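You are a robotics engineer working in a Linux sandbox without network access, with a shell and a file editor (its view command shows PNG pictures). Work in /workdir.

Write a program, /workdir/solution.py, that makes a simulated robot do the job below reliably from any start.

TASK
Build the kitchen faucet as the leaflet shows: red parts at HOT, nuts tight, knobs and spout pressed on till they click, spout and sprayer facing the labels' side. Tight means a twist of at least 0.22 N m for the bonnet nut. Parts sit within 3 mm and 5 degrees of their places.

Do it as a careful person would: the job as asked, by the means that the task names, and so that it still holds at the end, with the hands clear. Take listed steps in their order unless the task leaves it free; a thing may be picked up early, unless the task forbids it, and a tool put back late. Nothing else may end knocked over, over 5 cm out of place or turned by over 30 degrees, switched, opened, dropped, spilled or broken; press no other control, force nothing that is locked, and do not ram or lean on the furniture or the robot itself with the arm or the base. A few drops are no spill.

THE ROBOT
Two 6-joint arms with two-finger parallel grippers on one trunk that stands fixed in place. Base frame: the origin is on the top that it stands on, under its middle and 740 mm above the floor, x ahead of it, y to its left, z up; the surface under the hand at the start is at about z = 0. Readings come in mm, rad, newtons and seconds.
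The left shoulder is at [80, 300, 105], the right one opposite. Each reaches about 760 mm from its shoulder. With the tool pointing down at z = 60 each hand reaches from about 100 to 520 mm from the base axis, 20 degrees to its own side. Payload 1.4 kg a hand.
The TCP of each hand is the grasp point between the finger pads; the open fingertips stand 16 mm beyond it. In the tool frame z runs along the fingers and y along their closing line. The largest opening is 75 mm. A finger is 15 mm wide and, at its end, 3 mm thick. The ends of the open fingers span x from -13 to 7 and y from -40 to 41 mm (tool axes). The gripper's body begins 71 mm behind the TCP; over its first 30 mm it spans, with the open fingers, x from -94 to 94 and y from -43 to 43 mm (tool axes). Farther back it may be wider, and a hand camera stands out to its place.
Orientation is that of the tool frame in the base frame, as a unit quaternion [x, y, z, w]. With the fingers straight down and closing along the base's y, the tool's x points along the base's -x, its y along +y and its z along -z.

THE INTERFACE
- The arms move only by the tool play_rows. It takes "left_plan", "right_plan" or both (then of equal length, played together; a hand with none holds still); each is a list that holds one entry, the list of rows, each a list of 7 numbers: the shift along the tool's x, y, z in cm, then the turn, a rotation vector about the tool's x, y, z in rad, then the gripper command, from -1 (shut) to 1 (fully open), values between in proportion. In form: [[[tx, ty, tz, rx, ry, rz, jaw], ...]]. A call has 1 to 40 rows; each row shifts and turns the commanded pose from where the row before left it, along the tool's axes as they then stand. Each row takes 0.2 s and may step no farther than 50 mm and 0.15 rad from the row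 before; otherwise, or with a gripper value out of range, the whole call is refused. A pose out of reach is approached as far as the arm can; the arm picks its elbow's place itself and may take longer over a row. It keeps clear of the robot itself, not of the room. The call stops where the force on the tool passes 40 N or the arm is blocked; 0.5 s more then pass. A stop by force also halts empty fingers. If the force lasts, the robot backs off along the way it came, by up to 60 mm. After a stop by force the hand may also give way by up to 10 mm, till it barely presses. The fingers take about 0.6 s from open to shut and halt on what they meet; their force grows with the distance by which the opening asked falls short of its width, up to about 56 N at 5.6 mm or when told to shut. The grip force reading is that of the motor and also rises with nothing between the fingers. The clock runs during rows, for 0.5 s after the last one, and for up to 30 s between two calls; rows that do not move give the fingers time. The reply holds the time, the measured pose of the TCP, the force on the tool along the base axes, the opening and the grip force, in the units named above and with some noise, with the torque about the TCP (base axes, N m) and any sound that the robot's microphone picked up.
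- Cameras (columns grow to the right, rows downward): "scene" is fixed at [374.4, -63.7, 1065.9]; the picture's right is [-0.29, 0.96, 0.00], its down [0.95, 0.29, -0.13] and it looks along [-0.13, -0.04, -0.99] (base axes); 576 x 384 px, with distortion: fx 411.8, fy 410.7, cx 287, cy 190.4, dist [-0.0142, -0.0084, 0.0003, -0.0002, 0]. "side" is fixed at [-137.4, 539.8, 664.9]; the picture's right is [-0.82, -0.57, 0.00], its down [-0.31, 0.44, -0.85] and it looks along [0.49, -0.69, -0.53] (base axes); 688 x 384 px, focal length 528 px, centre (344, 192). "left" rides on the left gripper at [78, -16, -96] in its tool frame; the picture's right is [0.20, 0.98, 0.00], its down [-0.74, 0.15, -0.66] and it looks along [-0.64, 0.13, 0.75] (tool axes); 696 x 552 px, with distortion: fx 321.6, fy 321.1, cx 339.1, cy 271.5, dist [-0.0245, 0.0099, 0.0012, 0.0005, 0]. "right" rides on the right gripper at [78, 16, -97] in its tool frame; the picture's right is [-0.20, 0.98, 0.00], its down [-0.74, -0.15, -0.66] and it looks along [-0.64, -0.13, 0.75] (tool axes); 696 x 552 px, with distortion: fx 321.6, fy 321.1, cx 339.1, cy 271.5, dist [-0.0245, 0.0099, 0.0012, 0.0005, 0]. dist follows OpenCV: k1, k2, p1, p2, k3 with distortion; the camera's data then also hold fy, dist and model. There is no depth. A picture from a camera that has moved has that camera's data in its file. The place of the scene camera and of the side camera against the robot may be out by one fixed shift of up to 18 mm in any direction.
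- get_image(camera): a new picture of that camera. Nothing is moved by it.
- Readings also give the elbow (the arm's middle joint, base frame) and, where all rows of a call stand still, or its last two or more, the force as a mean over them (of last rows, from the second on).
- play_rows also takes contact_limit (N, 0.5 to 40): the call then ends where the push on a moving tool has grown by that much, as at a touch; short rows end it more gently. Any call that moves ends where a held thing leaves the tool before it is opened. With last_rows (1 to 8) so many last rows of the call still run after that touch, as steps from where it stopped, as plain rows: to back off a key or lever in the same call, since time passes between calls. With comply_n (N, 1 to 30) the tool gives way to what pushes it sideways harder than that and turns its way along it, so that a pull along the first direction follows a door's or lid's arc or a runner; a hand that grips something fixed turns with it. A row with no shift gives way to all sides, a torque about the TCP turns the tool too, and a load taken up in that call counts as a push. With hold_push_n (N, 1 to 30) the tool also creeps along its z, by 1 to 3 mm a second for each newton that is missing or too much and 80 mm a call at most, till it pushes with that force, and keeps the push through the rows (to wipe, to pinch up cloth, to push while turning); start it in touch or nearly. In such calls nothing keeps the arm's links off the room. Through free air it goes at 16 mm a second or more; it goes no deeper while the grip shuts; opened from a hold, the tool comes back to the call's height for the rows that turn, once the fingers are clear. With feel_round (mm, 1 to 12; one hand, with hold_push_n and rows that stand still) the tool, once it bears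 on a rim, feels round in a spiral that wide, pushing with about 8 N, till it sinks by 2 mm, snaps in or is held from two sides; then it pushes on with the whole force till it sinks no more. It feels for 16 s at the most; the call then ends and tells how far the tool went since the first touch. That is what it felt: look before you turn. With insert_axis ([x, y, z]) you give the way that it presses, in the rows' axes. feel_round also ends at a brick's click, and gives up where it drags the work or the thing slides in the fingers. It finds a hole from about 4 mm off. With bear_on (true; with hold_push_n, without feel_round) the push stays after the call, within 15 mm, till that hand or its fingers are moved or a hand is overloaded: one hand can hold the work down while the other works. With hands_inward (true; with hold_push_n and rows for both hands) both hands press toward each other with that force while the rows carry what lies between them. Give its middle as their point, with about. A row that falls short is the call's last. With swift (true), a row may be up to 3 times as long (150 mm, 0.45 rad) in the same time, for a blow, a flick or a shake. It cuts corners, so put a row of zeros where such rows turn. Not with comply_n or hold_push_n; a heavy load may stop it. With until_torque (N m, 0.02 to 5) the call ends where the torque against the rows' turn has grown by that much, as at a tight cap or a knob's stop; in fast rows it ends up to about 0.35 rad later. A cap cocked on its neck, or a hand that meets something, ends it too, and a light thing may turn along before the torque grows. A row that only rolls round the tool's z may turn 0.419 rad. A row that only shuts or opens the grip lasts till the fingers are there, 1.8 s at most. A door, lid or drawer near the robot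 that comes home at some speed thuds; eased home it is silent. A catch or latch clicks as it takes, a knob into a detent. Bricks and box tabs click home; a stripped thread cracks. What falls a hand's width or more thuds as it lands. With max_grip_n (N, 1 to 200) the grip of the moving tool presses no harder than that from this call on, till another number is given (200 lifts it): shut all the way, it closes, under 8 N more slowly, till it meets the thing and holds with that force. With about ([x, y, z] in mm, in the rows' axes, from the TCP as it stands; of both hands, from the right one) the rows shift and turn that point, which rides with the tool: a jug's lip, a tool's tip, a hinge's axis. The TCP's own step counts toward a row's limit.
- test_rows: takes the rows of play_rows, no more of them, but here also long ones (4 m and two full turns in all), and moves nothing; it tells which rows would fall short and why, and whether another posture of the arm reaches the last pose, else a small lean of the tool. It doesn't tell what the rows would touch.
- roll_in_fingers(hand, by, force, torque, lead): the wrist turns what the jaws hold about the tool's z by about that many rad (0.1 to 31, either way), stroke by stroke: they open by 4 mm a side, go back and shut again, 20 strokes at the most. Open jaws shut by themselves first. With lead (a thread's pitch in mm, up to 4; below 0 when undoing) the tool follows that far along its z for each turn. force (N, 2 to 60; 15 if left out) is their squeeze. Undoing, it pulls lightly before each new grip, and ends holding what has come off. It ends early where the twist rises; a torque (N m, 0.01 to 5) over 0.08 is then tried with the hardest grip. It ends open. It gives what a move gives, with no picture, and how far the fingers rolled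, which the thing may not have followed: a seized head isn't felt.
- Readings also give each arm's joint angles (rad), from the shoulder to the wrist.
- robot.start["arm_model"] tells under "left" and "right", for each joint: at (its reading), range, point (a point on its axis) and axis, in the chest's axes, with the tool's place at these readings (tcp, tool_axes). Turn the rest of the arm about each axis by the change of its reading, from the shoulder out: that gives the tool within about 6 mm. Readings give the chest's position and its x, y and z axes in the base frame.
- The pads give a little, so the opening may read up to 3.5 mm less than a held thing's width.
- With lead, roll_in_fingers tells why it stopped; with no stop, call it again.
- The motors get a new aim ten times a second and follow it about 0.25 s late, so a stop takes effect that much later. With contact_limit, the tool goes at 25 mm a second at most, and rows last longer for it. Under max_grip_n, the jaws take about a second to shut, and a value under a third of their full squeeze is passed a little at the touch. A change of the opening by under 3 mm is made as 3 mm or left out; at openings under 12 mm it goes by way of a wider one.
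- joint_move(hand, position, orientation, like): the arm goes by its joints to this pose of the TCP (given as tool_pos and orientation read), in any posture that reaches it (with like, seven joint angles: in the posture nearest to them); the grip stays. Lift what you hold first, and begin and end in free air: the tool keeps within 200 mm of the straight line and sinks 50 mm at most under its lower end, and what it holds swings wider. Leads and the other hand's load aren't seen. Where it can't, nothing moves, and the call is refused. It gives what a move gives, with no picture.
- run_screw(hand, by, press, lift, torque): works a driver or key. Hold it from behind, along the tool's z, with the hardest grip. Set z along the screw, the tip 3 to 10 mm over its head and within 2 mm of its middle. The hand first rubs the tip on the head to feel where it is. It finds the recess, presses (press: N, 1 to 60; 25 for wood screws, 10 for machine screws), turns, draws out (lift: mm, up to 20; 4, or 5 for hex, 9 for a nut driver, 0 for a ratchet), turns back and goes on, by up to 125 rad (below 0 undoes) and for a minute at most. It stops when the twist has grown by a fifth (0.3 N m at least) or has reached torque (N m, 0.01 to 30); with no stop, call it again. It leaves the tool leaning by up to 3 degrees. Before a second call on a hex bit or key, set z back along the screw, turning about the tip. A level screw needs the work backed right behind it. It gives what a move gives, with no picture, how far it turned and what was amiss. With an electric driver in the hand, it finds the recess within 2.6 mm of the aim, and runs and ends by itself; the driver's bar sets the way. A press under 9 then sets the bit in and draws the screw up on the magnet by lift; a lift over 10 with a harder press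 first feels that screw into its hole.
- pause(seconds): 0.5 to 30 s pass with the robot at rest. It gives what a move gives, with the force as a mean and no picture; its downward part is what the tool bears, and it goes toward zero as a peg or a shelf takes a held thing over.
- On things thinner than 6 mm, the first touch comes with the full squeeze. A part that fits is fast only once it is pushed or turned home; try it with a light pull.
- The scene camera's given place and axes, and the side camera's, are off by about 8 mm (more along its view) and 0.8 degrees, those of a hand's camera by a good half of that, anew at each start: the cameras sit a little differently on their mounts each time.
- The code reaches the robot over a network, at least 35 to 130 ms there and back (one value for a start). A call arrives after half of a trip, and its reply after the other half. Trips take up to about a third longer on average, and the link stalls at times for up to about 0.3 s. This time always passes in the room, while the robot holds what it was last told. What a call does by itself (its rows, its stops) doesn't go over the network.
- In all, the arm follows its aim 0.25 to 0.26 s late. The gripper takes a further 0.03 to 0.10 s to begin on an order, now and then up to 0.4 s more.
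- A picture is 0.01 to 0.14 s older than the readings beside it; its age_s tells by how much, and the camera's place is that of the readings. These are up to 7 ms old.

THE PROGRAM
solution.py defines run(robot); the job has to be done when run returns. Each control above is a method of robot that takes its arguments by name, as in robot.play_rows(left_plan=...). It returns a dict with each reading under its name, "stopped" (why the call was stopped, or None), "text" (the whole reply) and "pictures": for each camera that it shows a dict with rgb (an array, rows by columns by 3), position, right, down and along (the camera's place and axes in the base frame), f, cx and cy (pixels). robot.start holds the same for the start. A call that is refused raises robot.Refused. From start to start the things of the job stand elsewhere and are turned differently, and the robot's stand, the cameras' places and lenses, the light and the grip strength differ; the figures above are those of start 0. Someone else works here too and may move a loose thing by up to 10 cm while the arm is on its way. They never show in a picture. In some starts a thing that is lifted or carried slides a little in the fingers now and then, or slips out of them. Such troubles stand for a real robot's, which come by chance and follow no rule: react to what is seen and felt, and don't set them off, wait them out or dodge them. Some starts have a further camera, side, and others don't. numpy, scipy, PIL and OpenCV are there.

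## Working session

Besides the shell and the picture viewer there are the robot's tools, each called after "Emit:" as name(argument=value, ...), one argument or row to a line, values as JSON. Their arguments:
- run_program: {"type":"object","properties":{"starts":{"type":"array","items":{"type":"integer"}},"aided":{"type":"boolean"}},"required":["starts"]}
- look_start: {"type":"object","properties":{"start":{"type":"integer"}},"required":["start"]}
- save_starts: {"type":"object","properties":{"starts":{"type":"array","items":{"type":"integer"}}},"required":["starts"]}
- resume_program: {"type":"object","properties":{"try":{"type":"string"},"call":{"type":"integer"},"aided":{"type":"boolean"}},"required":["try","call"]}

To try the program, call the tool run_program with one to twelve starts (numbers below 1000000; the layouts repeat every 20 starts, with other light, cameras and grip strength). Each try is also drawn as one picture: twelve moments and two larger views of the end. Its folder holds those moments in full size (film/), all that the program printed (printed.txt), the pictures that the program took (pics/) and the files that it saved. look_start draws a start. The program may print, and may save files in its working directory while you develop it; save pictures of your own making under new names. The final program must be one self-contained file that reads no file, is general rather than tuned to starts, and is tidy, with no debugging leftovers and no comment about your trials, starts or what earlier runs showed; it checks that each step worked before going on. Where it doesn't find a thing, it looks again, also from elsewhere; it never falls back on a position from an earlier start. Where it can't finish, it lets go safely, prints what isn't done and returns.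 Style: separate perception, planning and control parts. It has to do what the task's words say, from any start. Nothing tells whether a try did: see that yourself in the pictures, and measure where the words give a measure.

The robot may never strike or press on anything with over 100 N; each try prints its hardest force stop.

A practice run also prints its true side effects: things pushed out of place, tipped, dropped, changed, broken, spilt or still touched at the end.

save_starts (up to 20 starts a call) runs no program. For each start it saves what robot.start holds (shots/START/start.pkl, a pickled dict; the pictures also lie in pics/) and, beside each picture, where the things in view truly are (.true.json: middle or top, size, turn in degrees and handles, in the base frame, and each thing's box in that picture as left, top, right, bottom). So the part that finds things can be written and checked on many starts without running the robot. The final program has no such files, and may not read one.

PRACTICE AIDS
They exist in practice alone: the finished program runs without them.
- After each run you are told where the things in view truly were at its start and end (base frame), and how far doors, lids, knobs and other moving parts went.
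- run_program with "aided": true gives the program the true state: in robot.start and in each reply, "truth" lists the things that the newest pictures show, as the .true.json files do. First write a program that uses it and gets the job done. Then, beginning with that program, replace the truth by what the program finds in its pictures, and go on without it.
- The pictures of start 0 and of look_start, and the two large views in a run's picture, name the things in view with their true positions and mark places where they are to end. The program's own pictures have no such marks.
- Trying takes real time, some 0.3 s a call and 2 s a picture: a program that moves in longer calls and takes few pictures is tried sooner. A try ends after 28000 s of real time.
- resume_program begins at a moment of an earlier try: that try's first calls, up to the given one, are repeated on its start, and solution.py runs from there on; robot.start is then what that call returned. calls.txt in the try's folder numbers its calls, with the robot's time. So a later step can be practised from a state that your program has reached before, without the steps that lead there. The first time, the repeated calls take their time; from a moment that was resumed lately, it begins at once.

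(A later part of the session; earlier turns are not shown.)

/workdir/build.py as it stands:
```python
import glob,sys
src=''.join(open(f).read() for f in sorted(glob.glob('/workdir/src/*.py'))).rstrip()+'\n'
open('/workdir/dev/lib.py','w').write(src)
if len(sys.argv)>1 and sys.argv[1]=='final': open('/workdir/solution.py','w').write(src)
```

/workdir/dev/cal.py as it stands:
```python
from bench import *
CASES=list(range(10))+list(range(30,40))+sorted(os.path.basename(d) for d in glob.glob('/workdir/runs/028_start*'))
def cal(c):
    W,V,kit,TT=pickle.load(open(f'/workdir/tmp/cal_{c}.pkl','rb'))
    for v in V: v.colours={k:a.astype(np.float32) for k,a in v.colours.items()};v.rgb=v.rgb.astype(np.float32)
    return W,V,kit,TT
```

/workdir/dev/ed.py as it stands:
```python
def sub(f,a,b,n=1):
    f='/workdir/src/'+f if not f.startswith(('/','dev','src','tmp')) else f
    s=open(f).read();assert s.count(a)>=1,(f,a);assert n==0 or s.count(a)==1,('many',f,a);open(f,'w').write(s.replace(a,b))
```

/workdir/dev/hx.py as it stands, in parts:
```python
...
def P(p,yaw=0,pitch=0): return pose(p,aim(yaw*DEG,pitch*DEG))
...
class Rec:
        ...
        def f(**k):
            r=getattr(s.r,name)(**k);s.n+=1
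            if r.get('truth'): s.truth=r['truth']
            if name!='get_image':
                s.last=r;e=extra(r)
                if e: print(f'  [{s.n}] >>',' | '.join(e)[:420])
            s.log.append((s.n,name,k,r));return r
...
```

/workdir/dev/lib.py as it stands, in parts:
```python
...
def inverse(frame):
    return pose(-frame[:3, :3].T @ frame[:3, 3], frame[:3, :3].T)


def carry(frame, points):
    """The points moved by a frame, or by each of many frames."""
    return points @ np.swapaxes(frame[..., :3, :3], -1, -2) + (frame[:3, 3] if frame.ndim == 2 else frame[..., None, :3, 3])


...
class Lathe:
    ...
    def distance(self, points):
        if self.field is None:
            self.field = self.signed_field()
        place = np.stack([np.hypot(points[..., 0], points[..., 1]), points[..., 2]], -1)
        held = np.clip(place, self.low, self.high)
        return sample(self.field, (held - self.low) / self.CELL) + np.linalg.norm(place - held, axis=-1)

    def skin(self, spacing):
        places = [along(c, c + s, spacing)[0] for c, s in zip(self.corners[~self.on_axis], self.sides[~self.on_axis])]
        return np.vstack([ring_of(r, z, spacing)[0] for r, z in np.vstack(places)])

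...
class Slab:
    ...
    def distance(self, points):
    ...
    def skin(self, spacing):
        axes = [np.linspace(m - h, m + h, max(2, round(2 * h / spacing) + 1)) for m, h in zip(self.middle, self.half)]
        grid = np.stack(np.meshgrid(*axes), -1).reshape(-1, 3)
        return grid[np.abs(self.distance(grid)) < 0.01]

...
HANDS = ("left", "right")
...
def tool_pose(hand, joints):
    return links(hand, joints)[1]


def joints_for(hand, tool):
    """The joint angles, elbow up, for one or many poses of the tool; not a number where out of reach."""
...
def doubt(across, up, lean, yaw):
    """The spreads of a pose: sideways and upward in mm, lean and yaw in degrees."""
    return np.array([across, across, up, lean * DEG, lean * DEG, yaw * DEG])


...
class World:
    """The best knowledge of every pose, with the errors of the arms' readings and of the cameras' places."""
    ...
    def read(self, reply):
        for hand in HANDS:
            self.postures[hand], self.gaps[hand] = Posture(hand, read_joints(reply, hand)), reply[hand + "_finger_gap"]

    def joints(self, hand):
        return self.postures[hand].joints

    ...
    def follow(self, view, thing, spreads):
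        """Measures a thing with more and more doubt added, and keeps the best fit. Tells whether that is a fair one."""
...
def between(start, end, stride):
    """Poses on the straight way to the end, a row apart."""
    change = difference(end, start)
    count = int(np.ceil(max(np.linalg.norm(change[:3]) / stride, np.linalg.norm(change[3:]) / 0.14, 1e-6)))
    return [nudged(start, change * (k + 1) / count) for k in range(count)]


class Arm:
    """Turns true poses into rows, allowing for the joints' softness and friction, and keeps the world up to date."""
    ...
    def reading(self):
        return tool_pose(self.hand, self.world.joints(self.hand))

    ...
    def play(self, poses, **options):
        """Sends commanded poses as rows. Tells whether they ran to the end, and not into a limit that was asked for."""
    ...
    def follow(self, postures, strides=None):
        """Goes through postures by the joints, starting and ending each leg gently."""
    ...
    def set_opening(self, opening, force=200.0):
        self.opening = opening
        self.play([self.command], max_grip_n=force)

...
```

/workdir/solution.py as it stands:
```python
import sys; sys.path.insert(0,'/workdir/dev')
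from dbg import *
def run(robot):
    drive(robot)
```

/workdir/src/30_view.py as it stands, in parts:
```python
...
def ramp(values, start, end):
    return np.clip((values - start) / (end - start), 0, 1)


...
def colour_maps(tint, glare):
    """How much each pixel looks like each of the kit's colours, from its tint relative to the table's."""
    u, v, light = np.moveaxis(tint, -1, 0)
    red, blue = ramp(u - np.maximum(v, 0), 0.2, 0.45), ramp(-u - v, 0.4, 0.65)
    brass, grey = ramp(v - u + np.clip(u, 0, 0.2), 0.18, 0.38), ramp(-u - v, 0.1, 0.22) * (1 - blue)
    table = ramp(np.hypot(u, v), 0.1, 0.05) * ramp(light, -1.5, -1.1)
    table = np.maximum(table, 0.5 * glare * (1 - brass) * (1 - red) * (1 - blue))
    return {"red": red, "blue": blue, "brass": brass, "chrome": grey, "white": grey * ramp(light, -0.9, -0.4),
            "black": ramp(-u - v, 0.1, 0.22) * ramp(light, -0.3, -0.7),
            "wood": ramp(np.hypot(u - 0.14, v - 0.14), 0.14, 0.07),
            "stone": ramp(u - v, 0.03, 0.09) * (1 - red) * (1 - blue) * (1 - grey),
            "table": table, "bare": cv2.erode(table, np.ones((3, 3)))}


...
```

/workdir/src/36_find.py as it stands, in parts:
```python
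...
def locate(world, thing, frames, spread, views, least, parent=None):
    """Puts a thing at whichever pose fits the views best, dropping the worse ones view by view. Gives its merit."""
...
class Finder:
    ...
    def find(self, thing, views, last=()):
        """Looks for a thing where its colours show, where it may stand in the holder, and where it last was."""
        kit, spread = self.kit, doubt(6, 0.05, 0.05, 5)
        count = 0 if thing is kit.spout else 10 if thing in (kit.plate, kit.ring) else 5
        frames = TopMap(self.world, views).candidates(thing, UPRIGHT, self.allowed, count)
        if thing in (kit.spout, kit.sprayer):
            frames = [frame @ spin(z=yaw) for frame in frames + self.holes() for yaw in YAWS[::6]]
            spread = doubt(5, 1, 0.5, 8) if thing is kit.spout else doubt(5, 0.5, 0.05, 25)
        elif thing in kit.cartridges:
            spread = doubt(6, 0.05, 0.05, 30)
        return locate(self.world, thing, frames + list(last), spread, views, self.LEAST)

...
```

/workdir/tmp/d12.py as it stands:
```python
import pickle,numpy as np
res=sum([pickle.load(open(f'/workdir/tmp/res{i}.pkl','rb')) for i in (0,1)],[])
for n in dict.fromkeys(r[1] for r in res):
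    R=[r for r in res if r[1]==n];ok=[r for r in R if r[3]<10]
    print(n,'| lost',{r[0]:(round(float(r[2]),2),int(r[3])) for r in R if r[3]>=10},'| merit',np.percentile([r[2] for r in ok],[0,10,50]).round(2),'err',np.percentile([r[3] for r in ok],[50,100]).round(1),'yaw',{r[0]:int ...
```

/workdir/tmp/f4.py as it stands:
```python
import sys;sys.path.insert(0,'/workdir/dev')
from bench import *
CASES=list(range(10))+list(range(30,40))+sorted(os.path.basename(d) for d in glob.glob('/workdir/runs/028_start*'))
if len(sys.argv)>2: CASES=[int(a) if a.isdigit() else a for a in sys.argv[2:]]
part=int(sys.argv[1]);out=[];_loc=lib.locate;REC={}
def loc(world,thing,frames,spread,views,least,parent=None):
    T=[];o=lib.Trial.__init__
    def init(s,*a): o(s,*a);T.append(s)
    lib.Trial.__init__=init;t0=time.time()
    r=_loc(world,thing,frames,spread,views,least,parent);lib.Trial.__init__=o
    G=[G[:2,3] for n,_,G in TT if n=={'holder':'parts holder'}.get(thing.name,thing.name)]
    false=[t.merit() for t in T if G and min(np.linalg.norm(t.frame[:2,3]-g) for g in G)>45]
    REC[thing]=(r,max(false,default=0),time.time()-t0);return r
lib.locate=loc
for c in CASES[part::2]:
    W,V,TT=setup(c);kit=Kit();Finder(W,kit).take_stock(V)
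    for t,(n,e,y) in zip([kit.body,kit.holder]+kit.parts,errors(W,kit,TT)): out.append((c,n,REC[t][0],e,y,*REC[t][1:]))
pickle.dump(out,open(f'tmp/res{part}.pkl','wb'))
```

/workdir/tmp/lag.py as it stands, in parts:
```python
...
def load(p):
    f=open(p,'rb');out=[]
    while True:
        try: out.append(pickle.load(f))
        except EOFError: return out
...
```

```bash
cd /workdir && python3 - <<'EOF'
import sys;sys.path.insert(0,'dev')
from ed import sub
sub('30_view.py','''    table = np.maximum(table, 0.5 * glare * (1 - brass) * (1 - red) * (1 - blue))
    return {"red": red, "blue": blue, "brass": brass, "chrome": grey, "white": grey * ramp(light, -0.9, -0.4),
''','''    table = np.maximum(table, 0.5 * glare * (1 - brass) * (1 - red) * (1 - blue))
    unrest = np.sqrt(np.abs(cv2.GaussianBlur(light ** 2, (0, 0), 2) - cv2.GaussianBlur(light, (0, 0), 2) ** 2))
    return {"red": red, "blue": blue, "brass": brass, "white": grey * ramp(light, -0.9, -0.4),
            "chrome": np.maximum(grey, 0.7 * ramp(unrest, 0.1, 0.25) * (1 - brass)),
''')
sub('36_find.py','10 if thing in (kit.plate, kit.ring) else 5','14 if thing in (kit.plate, kit.ring) else 5')
sub('36_find.py','spread = doubt(5, 1, 0.5, 8) if thing is kit.spout','spread = doubt(4, 1, 1.2, 8) if thing is kit.spout')
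sub('36_find.py','''        return locate(self.world, thing, frames + list(last), spread, views, self.LEAST)''','''        return locate(self.world, thing, frames + list(last), spread, views, self.LEAST if count else 0.7 * self.LEAST)''')
EOF
python3 build.py; cat tmp/lag.py; for r in 0 2 3; do echo == $r; ./lg 028_start$r 0 2000 | grep -A1 felt | grep reached | awk '{print $1,$3,$4,$(NF-9),$(NF-8),$(NF-2),$(NF-1),$NF}' | sed 's/cost//' | tr '\n' ';' | cut -c1-1500; echo; done
```

```text
import sys,pickle,numpy as np
np.set_printoptions(precision=0,suppress=True,linewidth=200)
def load(p):
    f=open(p,'rb');out=[]
    while True:
        try: out.append(pickle.load(f))
        except EOFError: return out
if __name__=='__main__':
  for d in load(sys.argv[1])[int(sys.argv[2]):int(sys.argv[3])]:
    fm=lambda v:' '.join('%4.0f'%x for x in v*1e3)
    print(d['n'],d['by'][:6].ljust(6),'mv',fm(np.clip(d['q']-d['q0'],-.099,.099)),'| lag',fm(d['c']-d['q']),'| trim',fm(d['trim']))
== 0
38 deck plate pitch 10 [-0.6 -0.5 0.7];70 red cartridge pitch 30 [0.3 -1.8 -2.3];101 blue cartridge pitch 10 [0.6 0.2 2.0];125 bonnet nut pitch 20 [-0.1 -1.6 -1.9];150 bonnet nut pitch 10 [0.7 -0.2 0.3];197 bonnet nut pitch 10 [-0.2 -0.6 -1.7];221 bonnet nut pitch 20 [0.7 0.1 0.1];282 red knob pitch 10 [0.0 1.0 0.8];308 red knob pitch 10 [0.4 -0.1 -0.9];328 blue knob pitch 20 [-1.2 -1.6 -1.5];358 blue knob pitch 10 [-0.3 -0.4 -1.8];376 spout ring pitch 10 [-0.7 -0.8 -1.7];408 spout right pitch 31 [-0.3 0.8 -1.1];446 spout right pitch 21 [-1.5 0.0 -2.5];468 side sprayer pitch 20 [-0.7 -0.0 -3.2];499 side sprayer pitch 0 [-1.1 0.4 -3.1];

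== 2
38 deck plate pitch 10 [-0.6 -0.4 0.5];101 deck plate pitch 10 [-0.0 0.3 0.3];133 red cartridge pitch 20 [-0.3 -0.6 -1.0];261 blue cartridge pitch 46 [-0.7 0.8 0.1];291 bonnet nut pitch 20 [-0.1 -0.5 0.2];326 bonnet nut pitch 10 [-0.3 -0.3 -2.0];381 bonnet nut pitch 30 [-0.2 -1.0 -1.8];422 bonnet nut pitch 30 [-0.3 -0.0 -1.5];734 red knob pitch 19 [-1.1 -0.0 -2.3];778 red knob pitch 10 [-2.4 -0.0 2.1];801 blue knob pitch 38 [1.0 0.4 0.1];845 blue knob pitch 10 [0.6 0.1 1.3];914 spout ring pitch 10 [-0.6 0.5 -1.3];981 spout right pitch 29 [0.9 -0.4 1.0];

== 3
41 deck plate pitch 10 [0.1 -0.0 -0.1];87 deck plate pitch 10 [-0.6 0.4 -1.5];168 deck plate pitch 10 [-0.4 -1.0 -0.8];251 deck plate pitch 10 [-0.6 -0.0 -0.3];331 deck plate pitch 10 [-1.1 0.9 -1.8];372 red cartridge pitch 10 [-0.1 1.0 -1.7];436 blue cartridge pitch 30 [-0.1 -0.6 -1.7];514 bonnet nut pitch 20 [-0.8 0.2 0.3];541 bonnet nut pitch 30 [0.4 0.3 0.6];797 bonnet nut pitch 20 [-0.3 0.2 -0.6];843 bonnet nut pitch 10 [-0.5 0.3 -1.4];896 red knob pitch 30 [0.9 -0.6 0.4];926 red knob pitch 10 [0.4 0.8 -2.3];943 blue knob pitch 30 [1.2 -0.6 -0.2];979 blue knob pitch 10 [-0.2 -0.6 -2.6];1000 spout ring pitch 10 [0.1 -0.0 -1.7];1030 spout right pitch 29 [0.1 1.3 -1.5];1076 spout left pitch 32 [-1.0 1.1 -2.5];1099 spout left pitch 31 [-0.8 0.0 -0.6];1122 spout right pitch 32 [-0.8 -0.5 -0.3];1145 side sprayer pitch 10 [-0.5 -1.0 -0.2];
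```

```bash
cd /workdir && cat > tmp/g1.py <<'EOF'
import sys;sys.path.insert(0,'/workdir/dev');sys.path.insert(0,'/workdir/tmp')
from hx import *
from lag import load
np.set_printoptions(precision=1,suppress=True,linewidth=200)
D=[d for r in range(4) for d in load(f'/workdir/runs/028_start{r}/lag.pkl')]
DRAG=Arm.DRAG
# lag along the direction of the motion, per joint, by caller and contact_limit
for name,sel in (('line+limit',lambda d:d['by']=='trace' and 'contact_limit' in d['k'] and d['ok']),('line',lambda d:d['by']=='trace' and not d['k']),('feel corr',lambda d:d['by']=='feel_to' and d['ok']),('settle',lambda d:d['by']=='settle'),('follow',lambda d:d['by']=='follow')):
    S=[d for d in D if sel(d) and not d['held']];mv=np.array([d['q']-d['q0'] for d in S]);lag=np.array([d['c']-d['q'] for d in S]);cm=np.array([d['c']-d['c0'] for d in S])
    print(name,len(S),'lag mean',lag.mean(0)*1e3,'sd',lag.std(0)*1e3)
    for j in range(6):
        o=[]
        for a,b in ((-9,-.06),(-.06,-.02),(-.02,-.006),(-.006,.006),(.006,.02),(.02,.06),(.06,9)):
            m=(cm[:,j]>a)&(cm[:,j]<=b);o.append('%5.1f+-%3.1f(%d)'%(lag[m,j].mean()*1e3,lag[m,j].std()*1e3,m.sum()) if m.sum()>2 else '-')
        if name in('line+limit','feel corr','line'): print('  ',j,'  '.join(x.ljust(15) for x in o))
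EOF
python3 tmp/g1.py
```

```text
line+limit 69 lag mean [ 1.8  6.6  5.4 -3.6 -3.4  4.6] sd [10.  23.3 26.9 19.4  6.9 12.8]
   0 -                -                -                  1.8+-10.0(69)  -                -                -              
   1 -                 -5.2+-15.6(7)   -15.4+-13.5(6)    -3.6+-9.4(9)     13.8+-17.2(17)   16.8+-20.1(28)  -              
   2 -                -                -                -                -                  4.2+-13.6(20)    2.2+-16.1(47)
   3  -2.5+-14.1(66)  -                -                -                -                -                -              
   4 -                -                -                 -3.4+-6.9(69)   -                -                -              
   5 -                -                -                  4.7+-13.0(67)  -                -                -              
line 273 lag mean [ 1.1  2.8 -5.1  2.4 -1.1  2.4] sd [ 7.5 21.4 26.9 19.8 14.5 11.1]
   0   0.1+-4.2(24)   -                  7.5+-5.1(8)      1.0+-7.3(217)   -7.9+-4.0(4)     -2.3+-13.1(8)     4.8+-3.8(10) 
   1   5.2+-15.2(30)  -20.6+-31.5(31)   -3.7+-18.4(50)    1.7+-10.9(57)   11.1+-16.7(43)   17.1+-20.2(44)    5.8+-12.6(18)
   2 -13.9+-16.9(118)   -5.6+-32.5(35)    1.5+-23.7(11)   17.1+-78.5(9)     7.3+-18.1(10)    4.6+-31.3(22)    1.2+-17.0(68)
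   3   0.5+-14.4(81)  -12.0+-38.8(9)   -25.8+-50.4(7)     2.4+-2.7(7)    -19.0+-38.0(6)     2.0+-21.1(29)    7.0+-13.3(134)
   4  -1.4+-18.2(42)   -2.1+-2.4(3)    -                 -0.9+-13.9(222)  -10.7+-4.2(3)    -                -              
   5  -2.3+-5.3(49)   -                 10.4+-9.4(14)     3.1+-11.3(206)  -                -                -              
feel corr 76 lag mean [ 2.6  6.8 -3.1  3.7 -5.1  6.2] sd [12.5 27.1 29.5 21.5  8.8 15.7]
   0 -                -                -18.1+-2.7(3)      2.0+-9.7(64)    20.7+-4.1(8)    -                -              
   1 -                -                -23.2+-9.4(11)     5.0+-17.6(44)   19.8+-10.0(8)    47.2+-5.7(11)   -              
   2 -                -38.7+-6.1(5)    -20.5+-11.3(30)    4.4+-16.3(23)   17.0+-19.7(16)  -                -              
   3 -                -                -21.2+-7.2(7)      2.0+-16.3(40)   15.4+-8.3(24)    38.5+-13.6(3)   -              
   4 -                -                -21.6+-2.0(6)     -3.7+-7.7(70)   -                -                -              
   5 -                -                -                  2.6+-11.2(59)   23.3+-4.9(11)    32.8+-3.7(4)    -              
settle 291 lag mean [ 2.   4.1 -4.6  4.5 -4.   5. ] sd [10.3 21.5 22.3 19.7  6.9 13. ]
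follow 573 lag mean [ 0.8  6.  -8.9  5.3  1.5  1.3] sd [14.3 16.4 21.4 19.7 15.6 17.9]
```

```bash
cd /workdir && cat > tmp/g2.py <<'EOF'
import sys;sys.path.insert(0,'/workdir/dev');sys.path.insert(0,'/workdir/tmp')
from hx import *
from lag import load
np.set_printoptions(precision=0,suppress=True,linewidth=200)
for r in range(4):
    D=load(f'/workdir/runs/028_start{r}/lag.pkl')
    for h in HANDS:
        S=[d for d in D if d['by']=='settle' and d['hand']==h]
        print(r,h,' '.join('%d:%.0f'%(d['n'],np.linalg.norm(d['c']-d['q'])*1e3) for d in S[::max(1,len(S)//28)]))
EOF
python3 tmp/g2.py
```

```text
0 left 
0 right 45:7 48:8 51:6 77:11 80:9 83:6 98:11 121:12 132:12 135:6 148:6 205:7 290:12 292:7 306:7 323:12 326:10 336:10 339:5 372:8 383:18 385:13 388:12 391:14 393:20 406:19 415:22 417:23 420:21 423:21 425:23 439:29 442:20 444:20 464:19 476:23 478:21 491:18 493:21 496:19
1 left 
1 right 38:6 61:41 65:42 76:30 80:29 84:25 101:32 105:34 109:31 161:34 165:37 177:28 181:31 185:29 201:39 205:36 209:37 240:48 244:47 256:47 260:51 264:54 279:53 283:54 287:58 317:44 321:50 334:51 338:46 342:49
2 left 129:32 140:14 143:9 146:13 148:11 207:15 210:14 321:18 323:18 481:30 484:27 486:37 530:33 533:35 535:37 577:29 580:37 582:27 625:39 628:43 630:34 725:56 728:52 730:50 742:56 745:61 747:53 750:60 770:53 772:57 775:44 792:47 794:40 797:42 808:60 810:99 813:95 816:83 818:112
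2 right 45:8 50:5 109:11 162:7 256:53 269:5 285:9 290:11 302:14 307:14 375:22 389:26 394:19 399:24 419:21 674:53 835:71 840:71 860:103 905:63 910:69 923:63 929:60 945:63 950:58 973:20 978:21 990:46 996:48 1014:115 1038:123 1044:121
3 left 37:5 54:559 81:40 99:52 121:46 160:39 176:47 185:44 210:28 247:34 264:30 285:44 323:38 340:47 363:34 380:34 389:26 410:38 465:45 604:46 693:47 743:55 791:57 808:40 835:55 904:7 924:8 956:20 1073:24 1096:57
3 right 432:12 513:11 974:12 1009:8 1041:37 1118:46 1152:39 1175:33 1202:45 1225:47 1252:38 1275:49 1302:40 1325:71 1352:48 1375:35 1402:42 1425:48 1452:49 1475:35 1502:52 1525:46 1552:37 1575:38 1602:58 1625:48 1652:39 1676:37 1703:45 1726:50
```

```bash
cd /workdir && ./lg 028_start2 0 1100 t | grep settled | awk 'NR%6==0' | head -40; ./lg 028_start0 380 400 t; python3 tmp/lag.py runs/028_start1/lag.pkl 22 48; grep -m3 -h ">>" runs/028_start2/log.txt | cut -c1-330
```

```text
111 settled x1 [0.1 -0.6 -0.4] [-0.1 0.1 -0.2]
160 settled x1 [0.5 -0.1 -2.1] [-0.2 0.4 -0.1]
269 settled x2 [0.4 -1.0 0.3] [-0.2 -0.2 -0.1]
308 settled x3 [-0.0 0.2 -2.8] [-0.1 0.1 0.0]
399 settled x3 [1.2 -0.3 -2.7] [-0.1 -0.1 0.1]
535 settled x3 [-3.0 1.0 -6.5] [-0.0 0.5 0.1]
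678 settled x3 [2.8 1.3 0.7] [0.1 -0.3 -0.2]
772 settled x3 [-1.9 0.3 4.9] [-0.8 -0.7 0.2]
818 settled x3 [-2.3 0.6 6.4] [-0.5 -0.9 0.1]
911 settled x3 [4.4 2.2 -4.6] [-0.5 0.7 -0.6]
954 settled x3 [5.6 0.7 -1.4] [-0.6 -0.1 -0.3]
1015 settled x3 [-9.8 15.1 42.2] [8.9 -1.6 1.6]
385 settled x3 [-0.5 0.4 -1.7] [0.0 0.1 0.1]
389 settled x3 [0.2 -0.5 -1.5] [-0.1 0.0 -0.0]
393 settled x3 [-1.3 -0.7 -0.6] [0.0 -0.1 -0.2]
394 felt [-1.2 -1.3 2.9] [-0.1 -0.2 -0.1] F [0.4, 1.2, 4.3]
399 left spout ring [1.6 0.9 0.7 0.0]
399 STEP 12 seat spout
41 trace  mv   -3   -2  -27   49  -12   21 | lag    2  -36  -46   44    9  -21 | trim   -1    1   -2   -0   -0    1
44 bear_d mv    1   -0   -0    0   -0    0 | lag   -1    0    0   -0    0   -0 | trim    0    0    0    0    0    0
45 follow mv   21  -99  -10   99   -0  -99 | lag   -5   -1   10  -18   -6    9 | trim    0    0    0    0    0    0
47 trace  mv  -99   11   99  -99  -99  -99 | lag  -11   15   21  -37  -14   11 | trim    0    0    0    0    0    0
48 trace  mv   -6   10   39  -51   -3   -4 | lag   -3   21   13  -32   -8   20 | trim    0    0    0    0    0    0
49 feel_t mv   -1   13    6  -16    1    5 | lag   -4   26   18  -39   -9   34 | trim    0    0    0    0    0    0
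50 bear_d mv    4   -9   -1   20    4  -14 | lag   -4    9    1  -20   -4   14 | trim    0    0    0    0    0    0
51 set_op mv   -2   -5   -0   -0   -0   -5 | lag   -3   14    1  -20   -4   19 | trim    0    0    0    0    0    0
52 trace  mv    2  -42  -61   99    3  -14 | lag   -2   13    3  -19   -3   14 | trim    0    0    0    0    0    0
54 trace  mv    4  -14  -53   65    2   -0 | lag   -3   13    6  -19   -4   19 | trim    0    0    0    0    0    0
55 follow mv   99   92  -69   -0   99   99 | lag   -5   25    2  -25   -5   23 | trim    0    0    0    0    0    0
57 follow mv    5    8   -4   -4    7   12 | lag   -6   14    9  -27   -7   18 | trim    0    0    0    0    0    0
58 trace  mv   -2   16   60  -86   -0   -3 | lag   -6   26   17  -29   -9   23 | trim    0    0    0    0    0    0
59 settle mv    2   -0   -2    2    4    2 | lag   -7   21   11  -24  -11   18 | trim    0    0    0    0    0    0
60 settle mv   -1    8    4   -4   -5    7 | lag   -9   18   12  -25  -10   16 | trim   -3    5    5   -5   -4    5
61 settle mv   -4   -0   -1    2   -2   -2 | lag   -7   18   14  -27   -9   19 | trim   -5    5    5   -5   -5    5
63 settle mv    0   -2    7  -10    2   -3 | lag   -5   18    9  -21   -8   24 | trim   -5    5    5   -5   -5    5
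64 settle mv    3   -1   -0    4   -0    5 | lag   -8   19    9  -25   -8   18 | trim   -5    5    5   -5   -5    5
65 settle mv    1   -3   -2   -1    1   -2 | lag   -9   22   11  -24   -9   20 | trim   -5    5    5   -5   -5    5
66 trace  mv   -1   35   59  -88    2    5 | lag   -8   21   15  -28  -12   18 | trim   -5    5    5   -5   -5    5
67 feel_t mv   -3    7    2  -12   -7   -0 | lag   -7   25   15  -31  -11   28 | trim   -5    5    5   -5   -5    5
68 set_op mv   -0    5    0    0   -2    2 | lag   -6   20   15  -31   -9   26 | trim   -5    5    5   -5   -5    5
69 trace  mv    0  -39  -72   99    2  -10 | lag   -6    4    4  -18   -6   15 | trim   -5    5    5   -5   -5    5
71 follow mv  -58   99  -99   99    9  -44 | lag  -18   18    9  -17   -3    6 | trim    0    0    0    0    0    0
73 trace  mv   -1    2   72  -70    4   -4 | lag  -18   20   19  -29   -7    8 | trim    0    0    0    0    0    0
74 settle mv   -2    9   -3   -4    2   -1 | lag  -13    6   14  -18   -8    9 | trim    0    0    0    0    0    0
[353 729s]   >> stopped in row 20 (left hand): the torque grew by the amount asked; the commanded pose is now the measured one
[358 740s]   >> stopped in row 10 (left hand): the torque grew by the amount asked; the commanded pose is now the measured one
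[400 824s]   >> stopped in row 3 (right hand): the force on the tool changed by as much as was asked; the commanded pose now lies on the row's line, as far along as the tool got
```

```bash
cd /workdir && cat > solution.py <<'EOF'
import sys; sys.path.insert(0,'/workdir/dev')
from hx import *
def run(robot):
    R=Rec(robot);W=World(robot.start);h='right';a=Arm(R,W,h)
    def lag(tag): print(tag,'t %.1f'%R.last['clock'],'lag',np.round((joints_for(h,a.command)-W.joints(h))*1e3),'F',R.last[h+'_force'])
    def wig(q,n=2):
        for _ in range(n): a.play(list(tool_pose(h,q+a.WIGGLE)));lag('  wiggle')
    def sync(T):
        r=R.joint_move(hand=h,position=[float(x) for x in T[:3,3]],orientation=[float(x) for x in Rotation.from_matrix(T[:3,:3]).as_quat()],like=list(R.last[h+'_joint angles']))
        W.read(r);a.command=T;lag('sync');return r
    q0=joints_for(h,P((400,-300,70),0,12));a.follow([q0]);lag('start');wig(q0)
    a.set_opening(0)
    for k,opt in enumerate((dict(contact_limit=7),dict(contact_limit=7),{})):
        try: a.play(between(a.command,P((400,-300,-5 if opt else -45),0,12),8.),**opt)
        except Mishap as m: print(m)
        lag('touch');print(R.last[h+'_tool_pos'])
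        a.play([tool_pose(h,q0)]);lag('up');wig(q0)
        r=sync(tool_pose(h,q0));wig(q0)
    print(r['text'])
    q1=joints_for(h,P((250,-150,120),40,30));a.follow([q1]);lag('far');wig(q1,3)
    sync(a.reading());wig(q1)
EOF
```

```text
(no output)
```

Emit:
run_program(
  starts=[2],
)

```text
start 2: the program ran to its end; ended at 52 s after 32 calls; force stops 1, the hardest at 49 N; side effects: faucet holder tipped; faucet holder was pushed out of place; picture: runs/029_start2/film.png
truly, at the start (base frame, mm): deck plate middle [207.0, -86.0, 13.0], turned -91.0 degrees; red cartridge middle [272.0, -175.0, 27.0], turned -4.0 degrees; blue cartridge middle [500.0, 38.0, 27.0], turned 62.0 degrees; spout ring middle [228.0, -394.0, 8.0], turned -53.0 degrees; side sprayer middle [329.0, -431.0, 60.0], turned -169.0 degrees; bonnet nut middle [83.0, 9.0, 6.0], turned -129.0 degrees; red knob middle [444.0, 139.0, 19.0], turned -117.0 degrees; bonnet nut middle [220.0, 124.0, 6.0], turned -86.0 degrees; blue knob middle [573.0, 193.0, 19.0], turned 135.0 degrees; spout middle [429.0, -284.0, 101.0], turned 175.0 degrees; panel cover middle [345.0, 345.0, 30.0], turned -180.0 degrees; parts holder middle [369.0, -340.0, 15.0], turned -95.0 degrees; cover rest middle [345.0, 345.0, 9.0], turned -90.0 degrees; faucet leaflet middle [595.0, -216.0, 133.0], turned -85.0 degrees; panel leaflet middle [614.0, 620.0, 133.0], turned -90.0 degrees
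truly, at the end (base frame, mm): deck plate middle [207.0, -86.0, 13.0], turned -91.0 degrees; red cartridge middle [272.0, -175.0, 27.0], turned -4.0 degrees; blue cartridge middle [500.0, 38.0, 27.0], turned 62.0 degrees; spout ring middle [228.0, -394.0, 8.0], turned -53.0 degrees; side sprayer middle [329.0, -431.0, 60.0], turned -169.0 degrees; bonnet nut middle [83.0, 9.0, 6.0], turned -129.0 degrees; red knob middle [444.0, 139.0, 19.0], turned -117.0 degrees; bonnet nut middle [220.0, 124.0, 6.0], turned -86.0 degrees; blue knob middle [573.0, 193.0, 19.0], turned 135.0 degrees; spout middle [446.0, -230.0, 48.0], turned 175.0 degrees; panel cover middle [345.0, 345.0, 30.0], turned -180.0 degrees; cover rest middle [345.0, 345.0, 9.0], turned -90.0 degrees; parts holder middle [383.0, -335.0, 36.0], turned -88.0 degrees; faucet leaflet middle [595.0, -216.0, 133.0], turned -85.0 degrees; panel leaflet middle [614.0, 620.0, 133.0], turned -90.0 degrees
tool got
touch t 18.7 lag [ -2.   8. -11.  12.  -0.   2.] F [0.5, 1.0, 1.2]
[400.2, -299.3, 69.4]
up t 19.5 lag [  0.   7. -11.  10.   2.   2.] F [-1.0, -0.4, 0.2]
  wiggle t 21.4 lag [-1.  6. -8.  1.  1.  2.] F [-2.4, 0.8, -0.7]
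  wiggle t 23.4 lag [-3.  2. -1. -2.  2.  2.] F [-0.3, 0.2, 1.1]
sync t 24.2 lag [-2.  2. -1. -2.  2.  2.] F [1.0, 0.0, 1.2]
  wiggle t 26.1 lag [-2.  0.  1. -2.  4.  2.] F [-1.3, 0.6, -1.2]
  wiggle t 28.1 lag [-2. -2.  1. -1. -0. -2.] F [0.2, 0.9, 0.4]
  [19] >> stopped in row 8 (right hand): the force on the tool passed its limit at 49 N (the readings are from after the stop); the commanded pose is now the measured one
stopped in row 8 (right hand): the force on the tool passed its limit at 49 N (the readings are from after the stop); the commanded pose is now the measured one
touch t 30.1 lag [0. 0. 0. 0. 0. 0.] F [1.1, 0.3, 0.5]
[403.5, -295.2, 60.0]
up t 31.0 lag [ -3.   3. -10.  16.  -5.  -2.] F [-1.4, 0.4, -1.3]
  wiggle t 33.0 lag [  2.  -5.  -3.  13. -10.  -2.] F [-0.2, -0.4, -0.4]
  wiggle t 34.9 lag [ -1.  -5.  -8.  13. -12.   2.] F [-0.9, -0.1, 0.4]
sync t 35.7 lag [-1. -5. -7.  4. -7.  2.] F [0.1, -0.5, -1.0]
  wiggle t 37.7 lag [-3. -5. -6.  2. -2. -3.] F [-0.8, 0.4, -0.1]
  wiggle t 39.7 lag [-2. -4. -2.  3. -0.  0.] F [0.1, -0.9, 0.0]
clock: 35.7
left_tool_pos: [397.3, 295.3, 123.7]
left_orientation: [0.0, 1.0, -0.003, -0.007]
left_force: [0.1, 0.0, 0.3]
left_wrist_torque: [0.01, 0.02, 0.0]
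left_finger_gap: 75.0
left_finger_force: 0.0
left_joint angles: [0.01, 0.443, 0.0, 1.288, 1.424, 1.564, 0.009]
left_elbow: [193.1, 299.1, 343.0]
right_tool_pos: [398.8, -301.0, 66.7]
right_orientation: [-0.001, 0.995, -0.003, 0.101]
right_force: [0.1, -0.5, -1.0]
right_wrist_torque: [0.0, -0.02, 0.02]
right_finger_gap: 0.0
right_finger_force: 0.1
right_joint angles: [0.0, 0.255, 0.0, 1.754, 0.93, 1.578, -0.002]
right_elbow: [146.2, -300.0, 361.1]
chest position: [0.0, 0.1, 104.9]
chest axes: [[1.0, 0.0, 0.0], [0.0, 1.0, 0.0], [0.0, 0.0, 1.0]]
stops so far: 1, the hardest at 49 N
far t 41.9 lag [  0. -11.   9.  -1.   5.  -1.] F [1.6, -0.7, 0.2]
  wiggle t 43.8 lag [ 0. -2.  3.  2.  1. -2.] F [1.1, 0.2, 0.2]
  wiggle t 45.8 lag [ 2. -2.  1.  1.  0.  1.] F [-0.4, -0.4, 0.1]
  wiggle t 47.8 lag [ 4. -3.  1. -1.  2.  3.] F [-0.1, -0.2, -0.4]
sync t 48.5 lag [-0.  0. -0. -0.  0. -2.] F [-0.5, -0.1, -0.2]
  wiggle t 50.5 lag [ 2.  2. -1. -1.  2.  3.] F [-0.3, 0.2, 0.4]
  wiggle t 52.5 lag [ 0. -1. -4.  3. -0.  3.] F [-0.1, 0.2, -0.4]
```

```bash
cd /workdir
./lg 028_start1 36 50 r s w; ./lg 028_start3 38 100 r w | head -30; ./crop 4 0.33 0 0 1392 1104 028_start1 37 42 46 028_start3 44; cat > tmp/g3.py <<'EOF'
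import sys;sys.path.insert(0,'/workdir/dev')
from cal import *
for c in CASES[:20]:
    W,V,kit,TT=cal(c);sh={t.name:t.shape for t in [kit.body,*kit.parts]};sh['parts holder']=HOLDER;out=[]
    for n,F in TT:
        if n in('body','parts holder'): continue
        P_=carry(F,sh[n].skin(3.))
        for m,G in TT:
            if G is F or (m=='parts holder' and n in('spout','side sprayer')): continue
            d=[sh[m].distance(carry(inverse(G),P_+h*UP),30).min() for h in (0,10,20,30)]
            if min(d)<8: out.append(f'{n[-5:]}-{m[-5:]} '+'/'.join('%.0f'%x for x in d))
    if out: print(c,'; '.join(out))
EOF
OMP_NUM_THREADS=1 python3 tmp/g3.py
```

```text
37 see bod .77 0.6/0.1; nut .87 0.2/0.0; pla .82 0.2/0.1; pla .83 0.2/0.4
39 felt [-1.4 0.2 -0.0] [-0.1 0.1 0.3] F [0.2, -0.5, 1.3]
39 reached deck plate right cost 2.2 pitch 10 head 83 goal 1 miss [-1.4 0.2 -0.0]
40 gap 53.6 58.1
42 see r pla .76 0.9/4.2; pla .75 0.9/4.3; nut .83 1.1/0.1
42 route r [-4, -2, 18, -1] 0.4s
43 >> row 7 (right): the force on the tool passed its limit at 45 N (the readings are from after the stop)
43 !! seat deck plate: row 7 (right): the force on the tool passed its limit at 45 N (the readings are from after the stop)
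44 route r [-6] 0.2s
46 see r pla .35 1.1/2.2; pla .76 5.5/7.7; bod .75 1.5/0.2; nut .85 0.5/0.0
49 felt [0.8 0.1 2.0] [-0.1 -0.4 0.8] F [0.3, 1.2, 0.5]
41 felt [0.1 -0.0 -0.1] [-0.4 -0.0 0.1] F [0.7, 0.9, 0.1]
41 reached deck plate left cost 0.8 pitch 10 head -136 goal 1 miss [0.1 -0.0 -0.1]
42 gap 53.5 52.9
44 route l [-7, -6, 21, 22] 0.7s
52 >> left hand out of reach, approached as far as the arm can: row 2 (row 2: joint 4 at its end (1 is at the shoulder); short by 1.0 mm and 0.087 rad)
59 >> row 1 (left): touch
60 >> row 3 (left): touch
60 felt [-18.1 -29.4 46.4] [-12.7 2.9 2.9] F [-1.7, 2.4, -2.1]
60 !! seat deck plate: a pose is out of reach
60 route l [-2, 40] 0.3s
66 felt [-2.1 -2.0 1.8] [-0.2 0.2 0.1] F [-0.4, -3.5, 3.9]
72 route l [22] 0.0s
74 route l [21] 0.0s
87 felt [-0.6 0.4 -1.5] [0.3 0.1 -0.0] F [-0.2, -0.7, -0.3]
87 reached deck plate left cost 0.8 pitch 10 head -90 goal 1 miss [-0.6 0.4 -1.5]
88 gap 53.5 52.4
90 route l [21, 22] 0.4s
0  knob-body 0/0/0/0
1 plate-body -0/-1/-1/-1
3 plate-body 0/-5/-1/-5;  knob-body 1/1/1/1
4 ridge-body 1/1/1/4
7 ridge-body 1/1/1/4
8 plate-body -0/-1/1/-1; ridge-body 8/8/8/9
30 plate-body 2/6/15/19; ridge-body 3/3/3/6
31 plate-body 7/7/7/7;  knob-body 0/0/0/0
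37 ridge-body 8/8/8/9
39 plate-body 3/6/15/23
```

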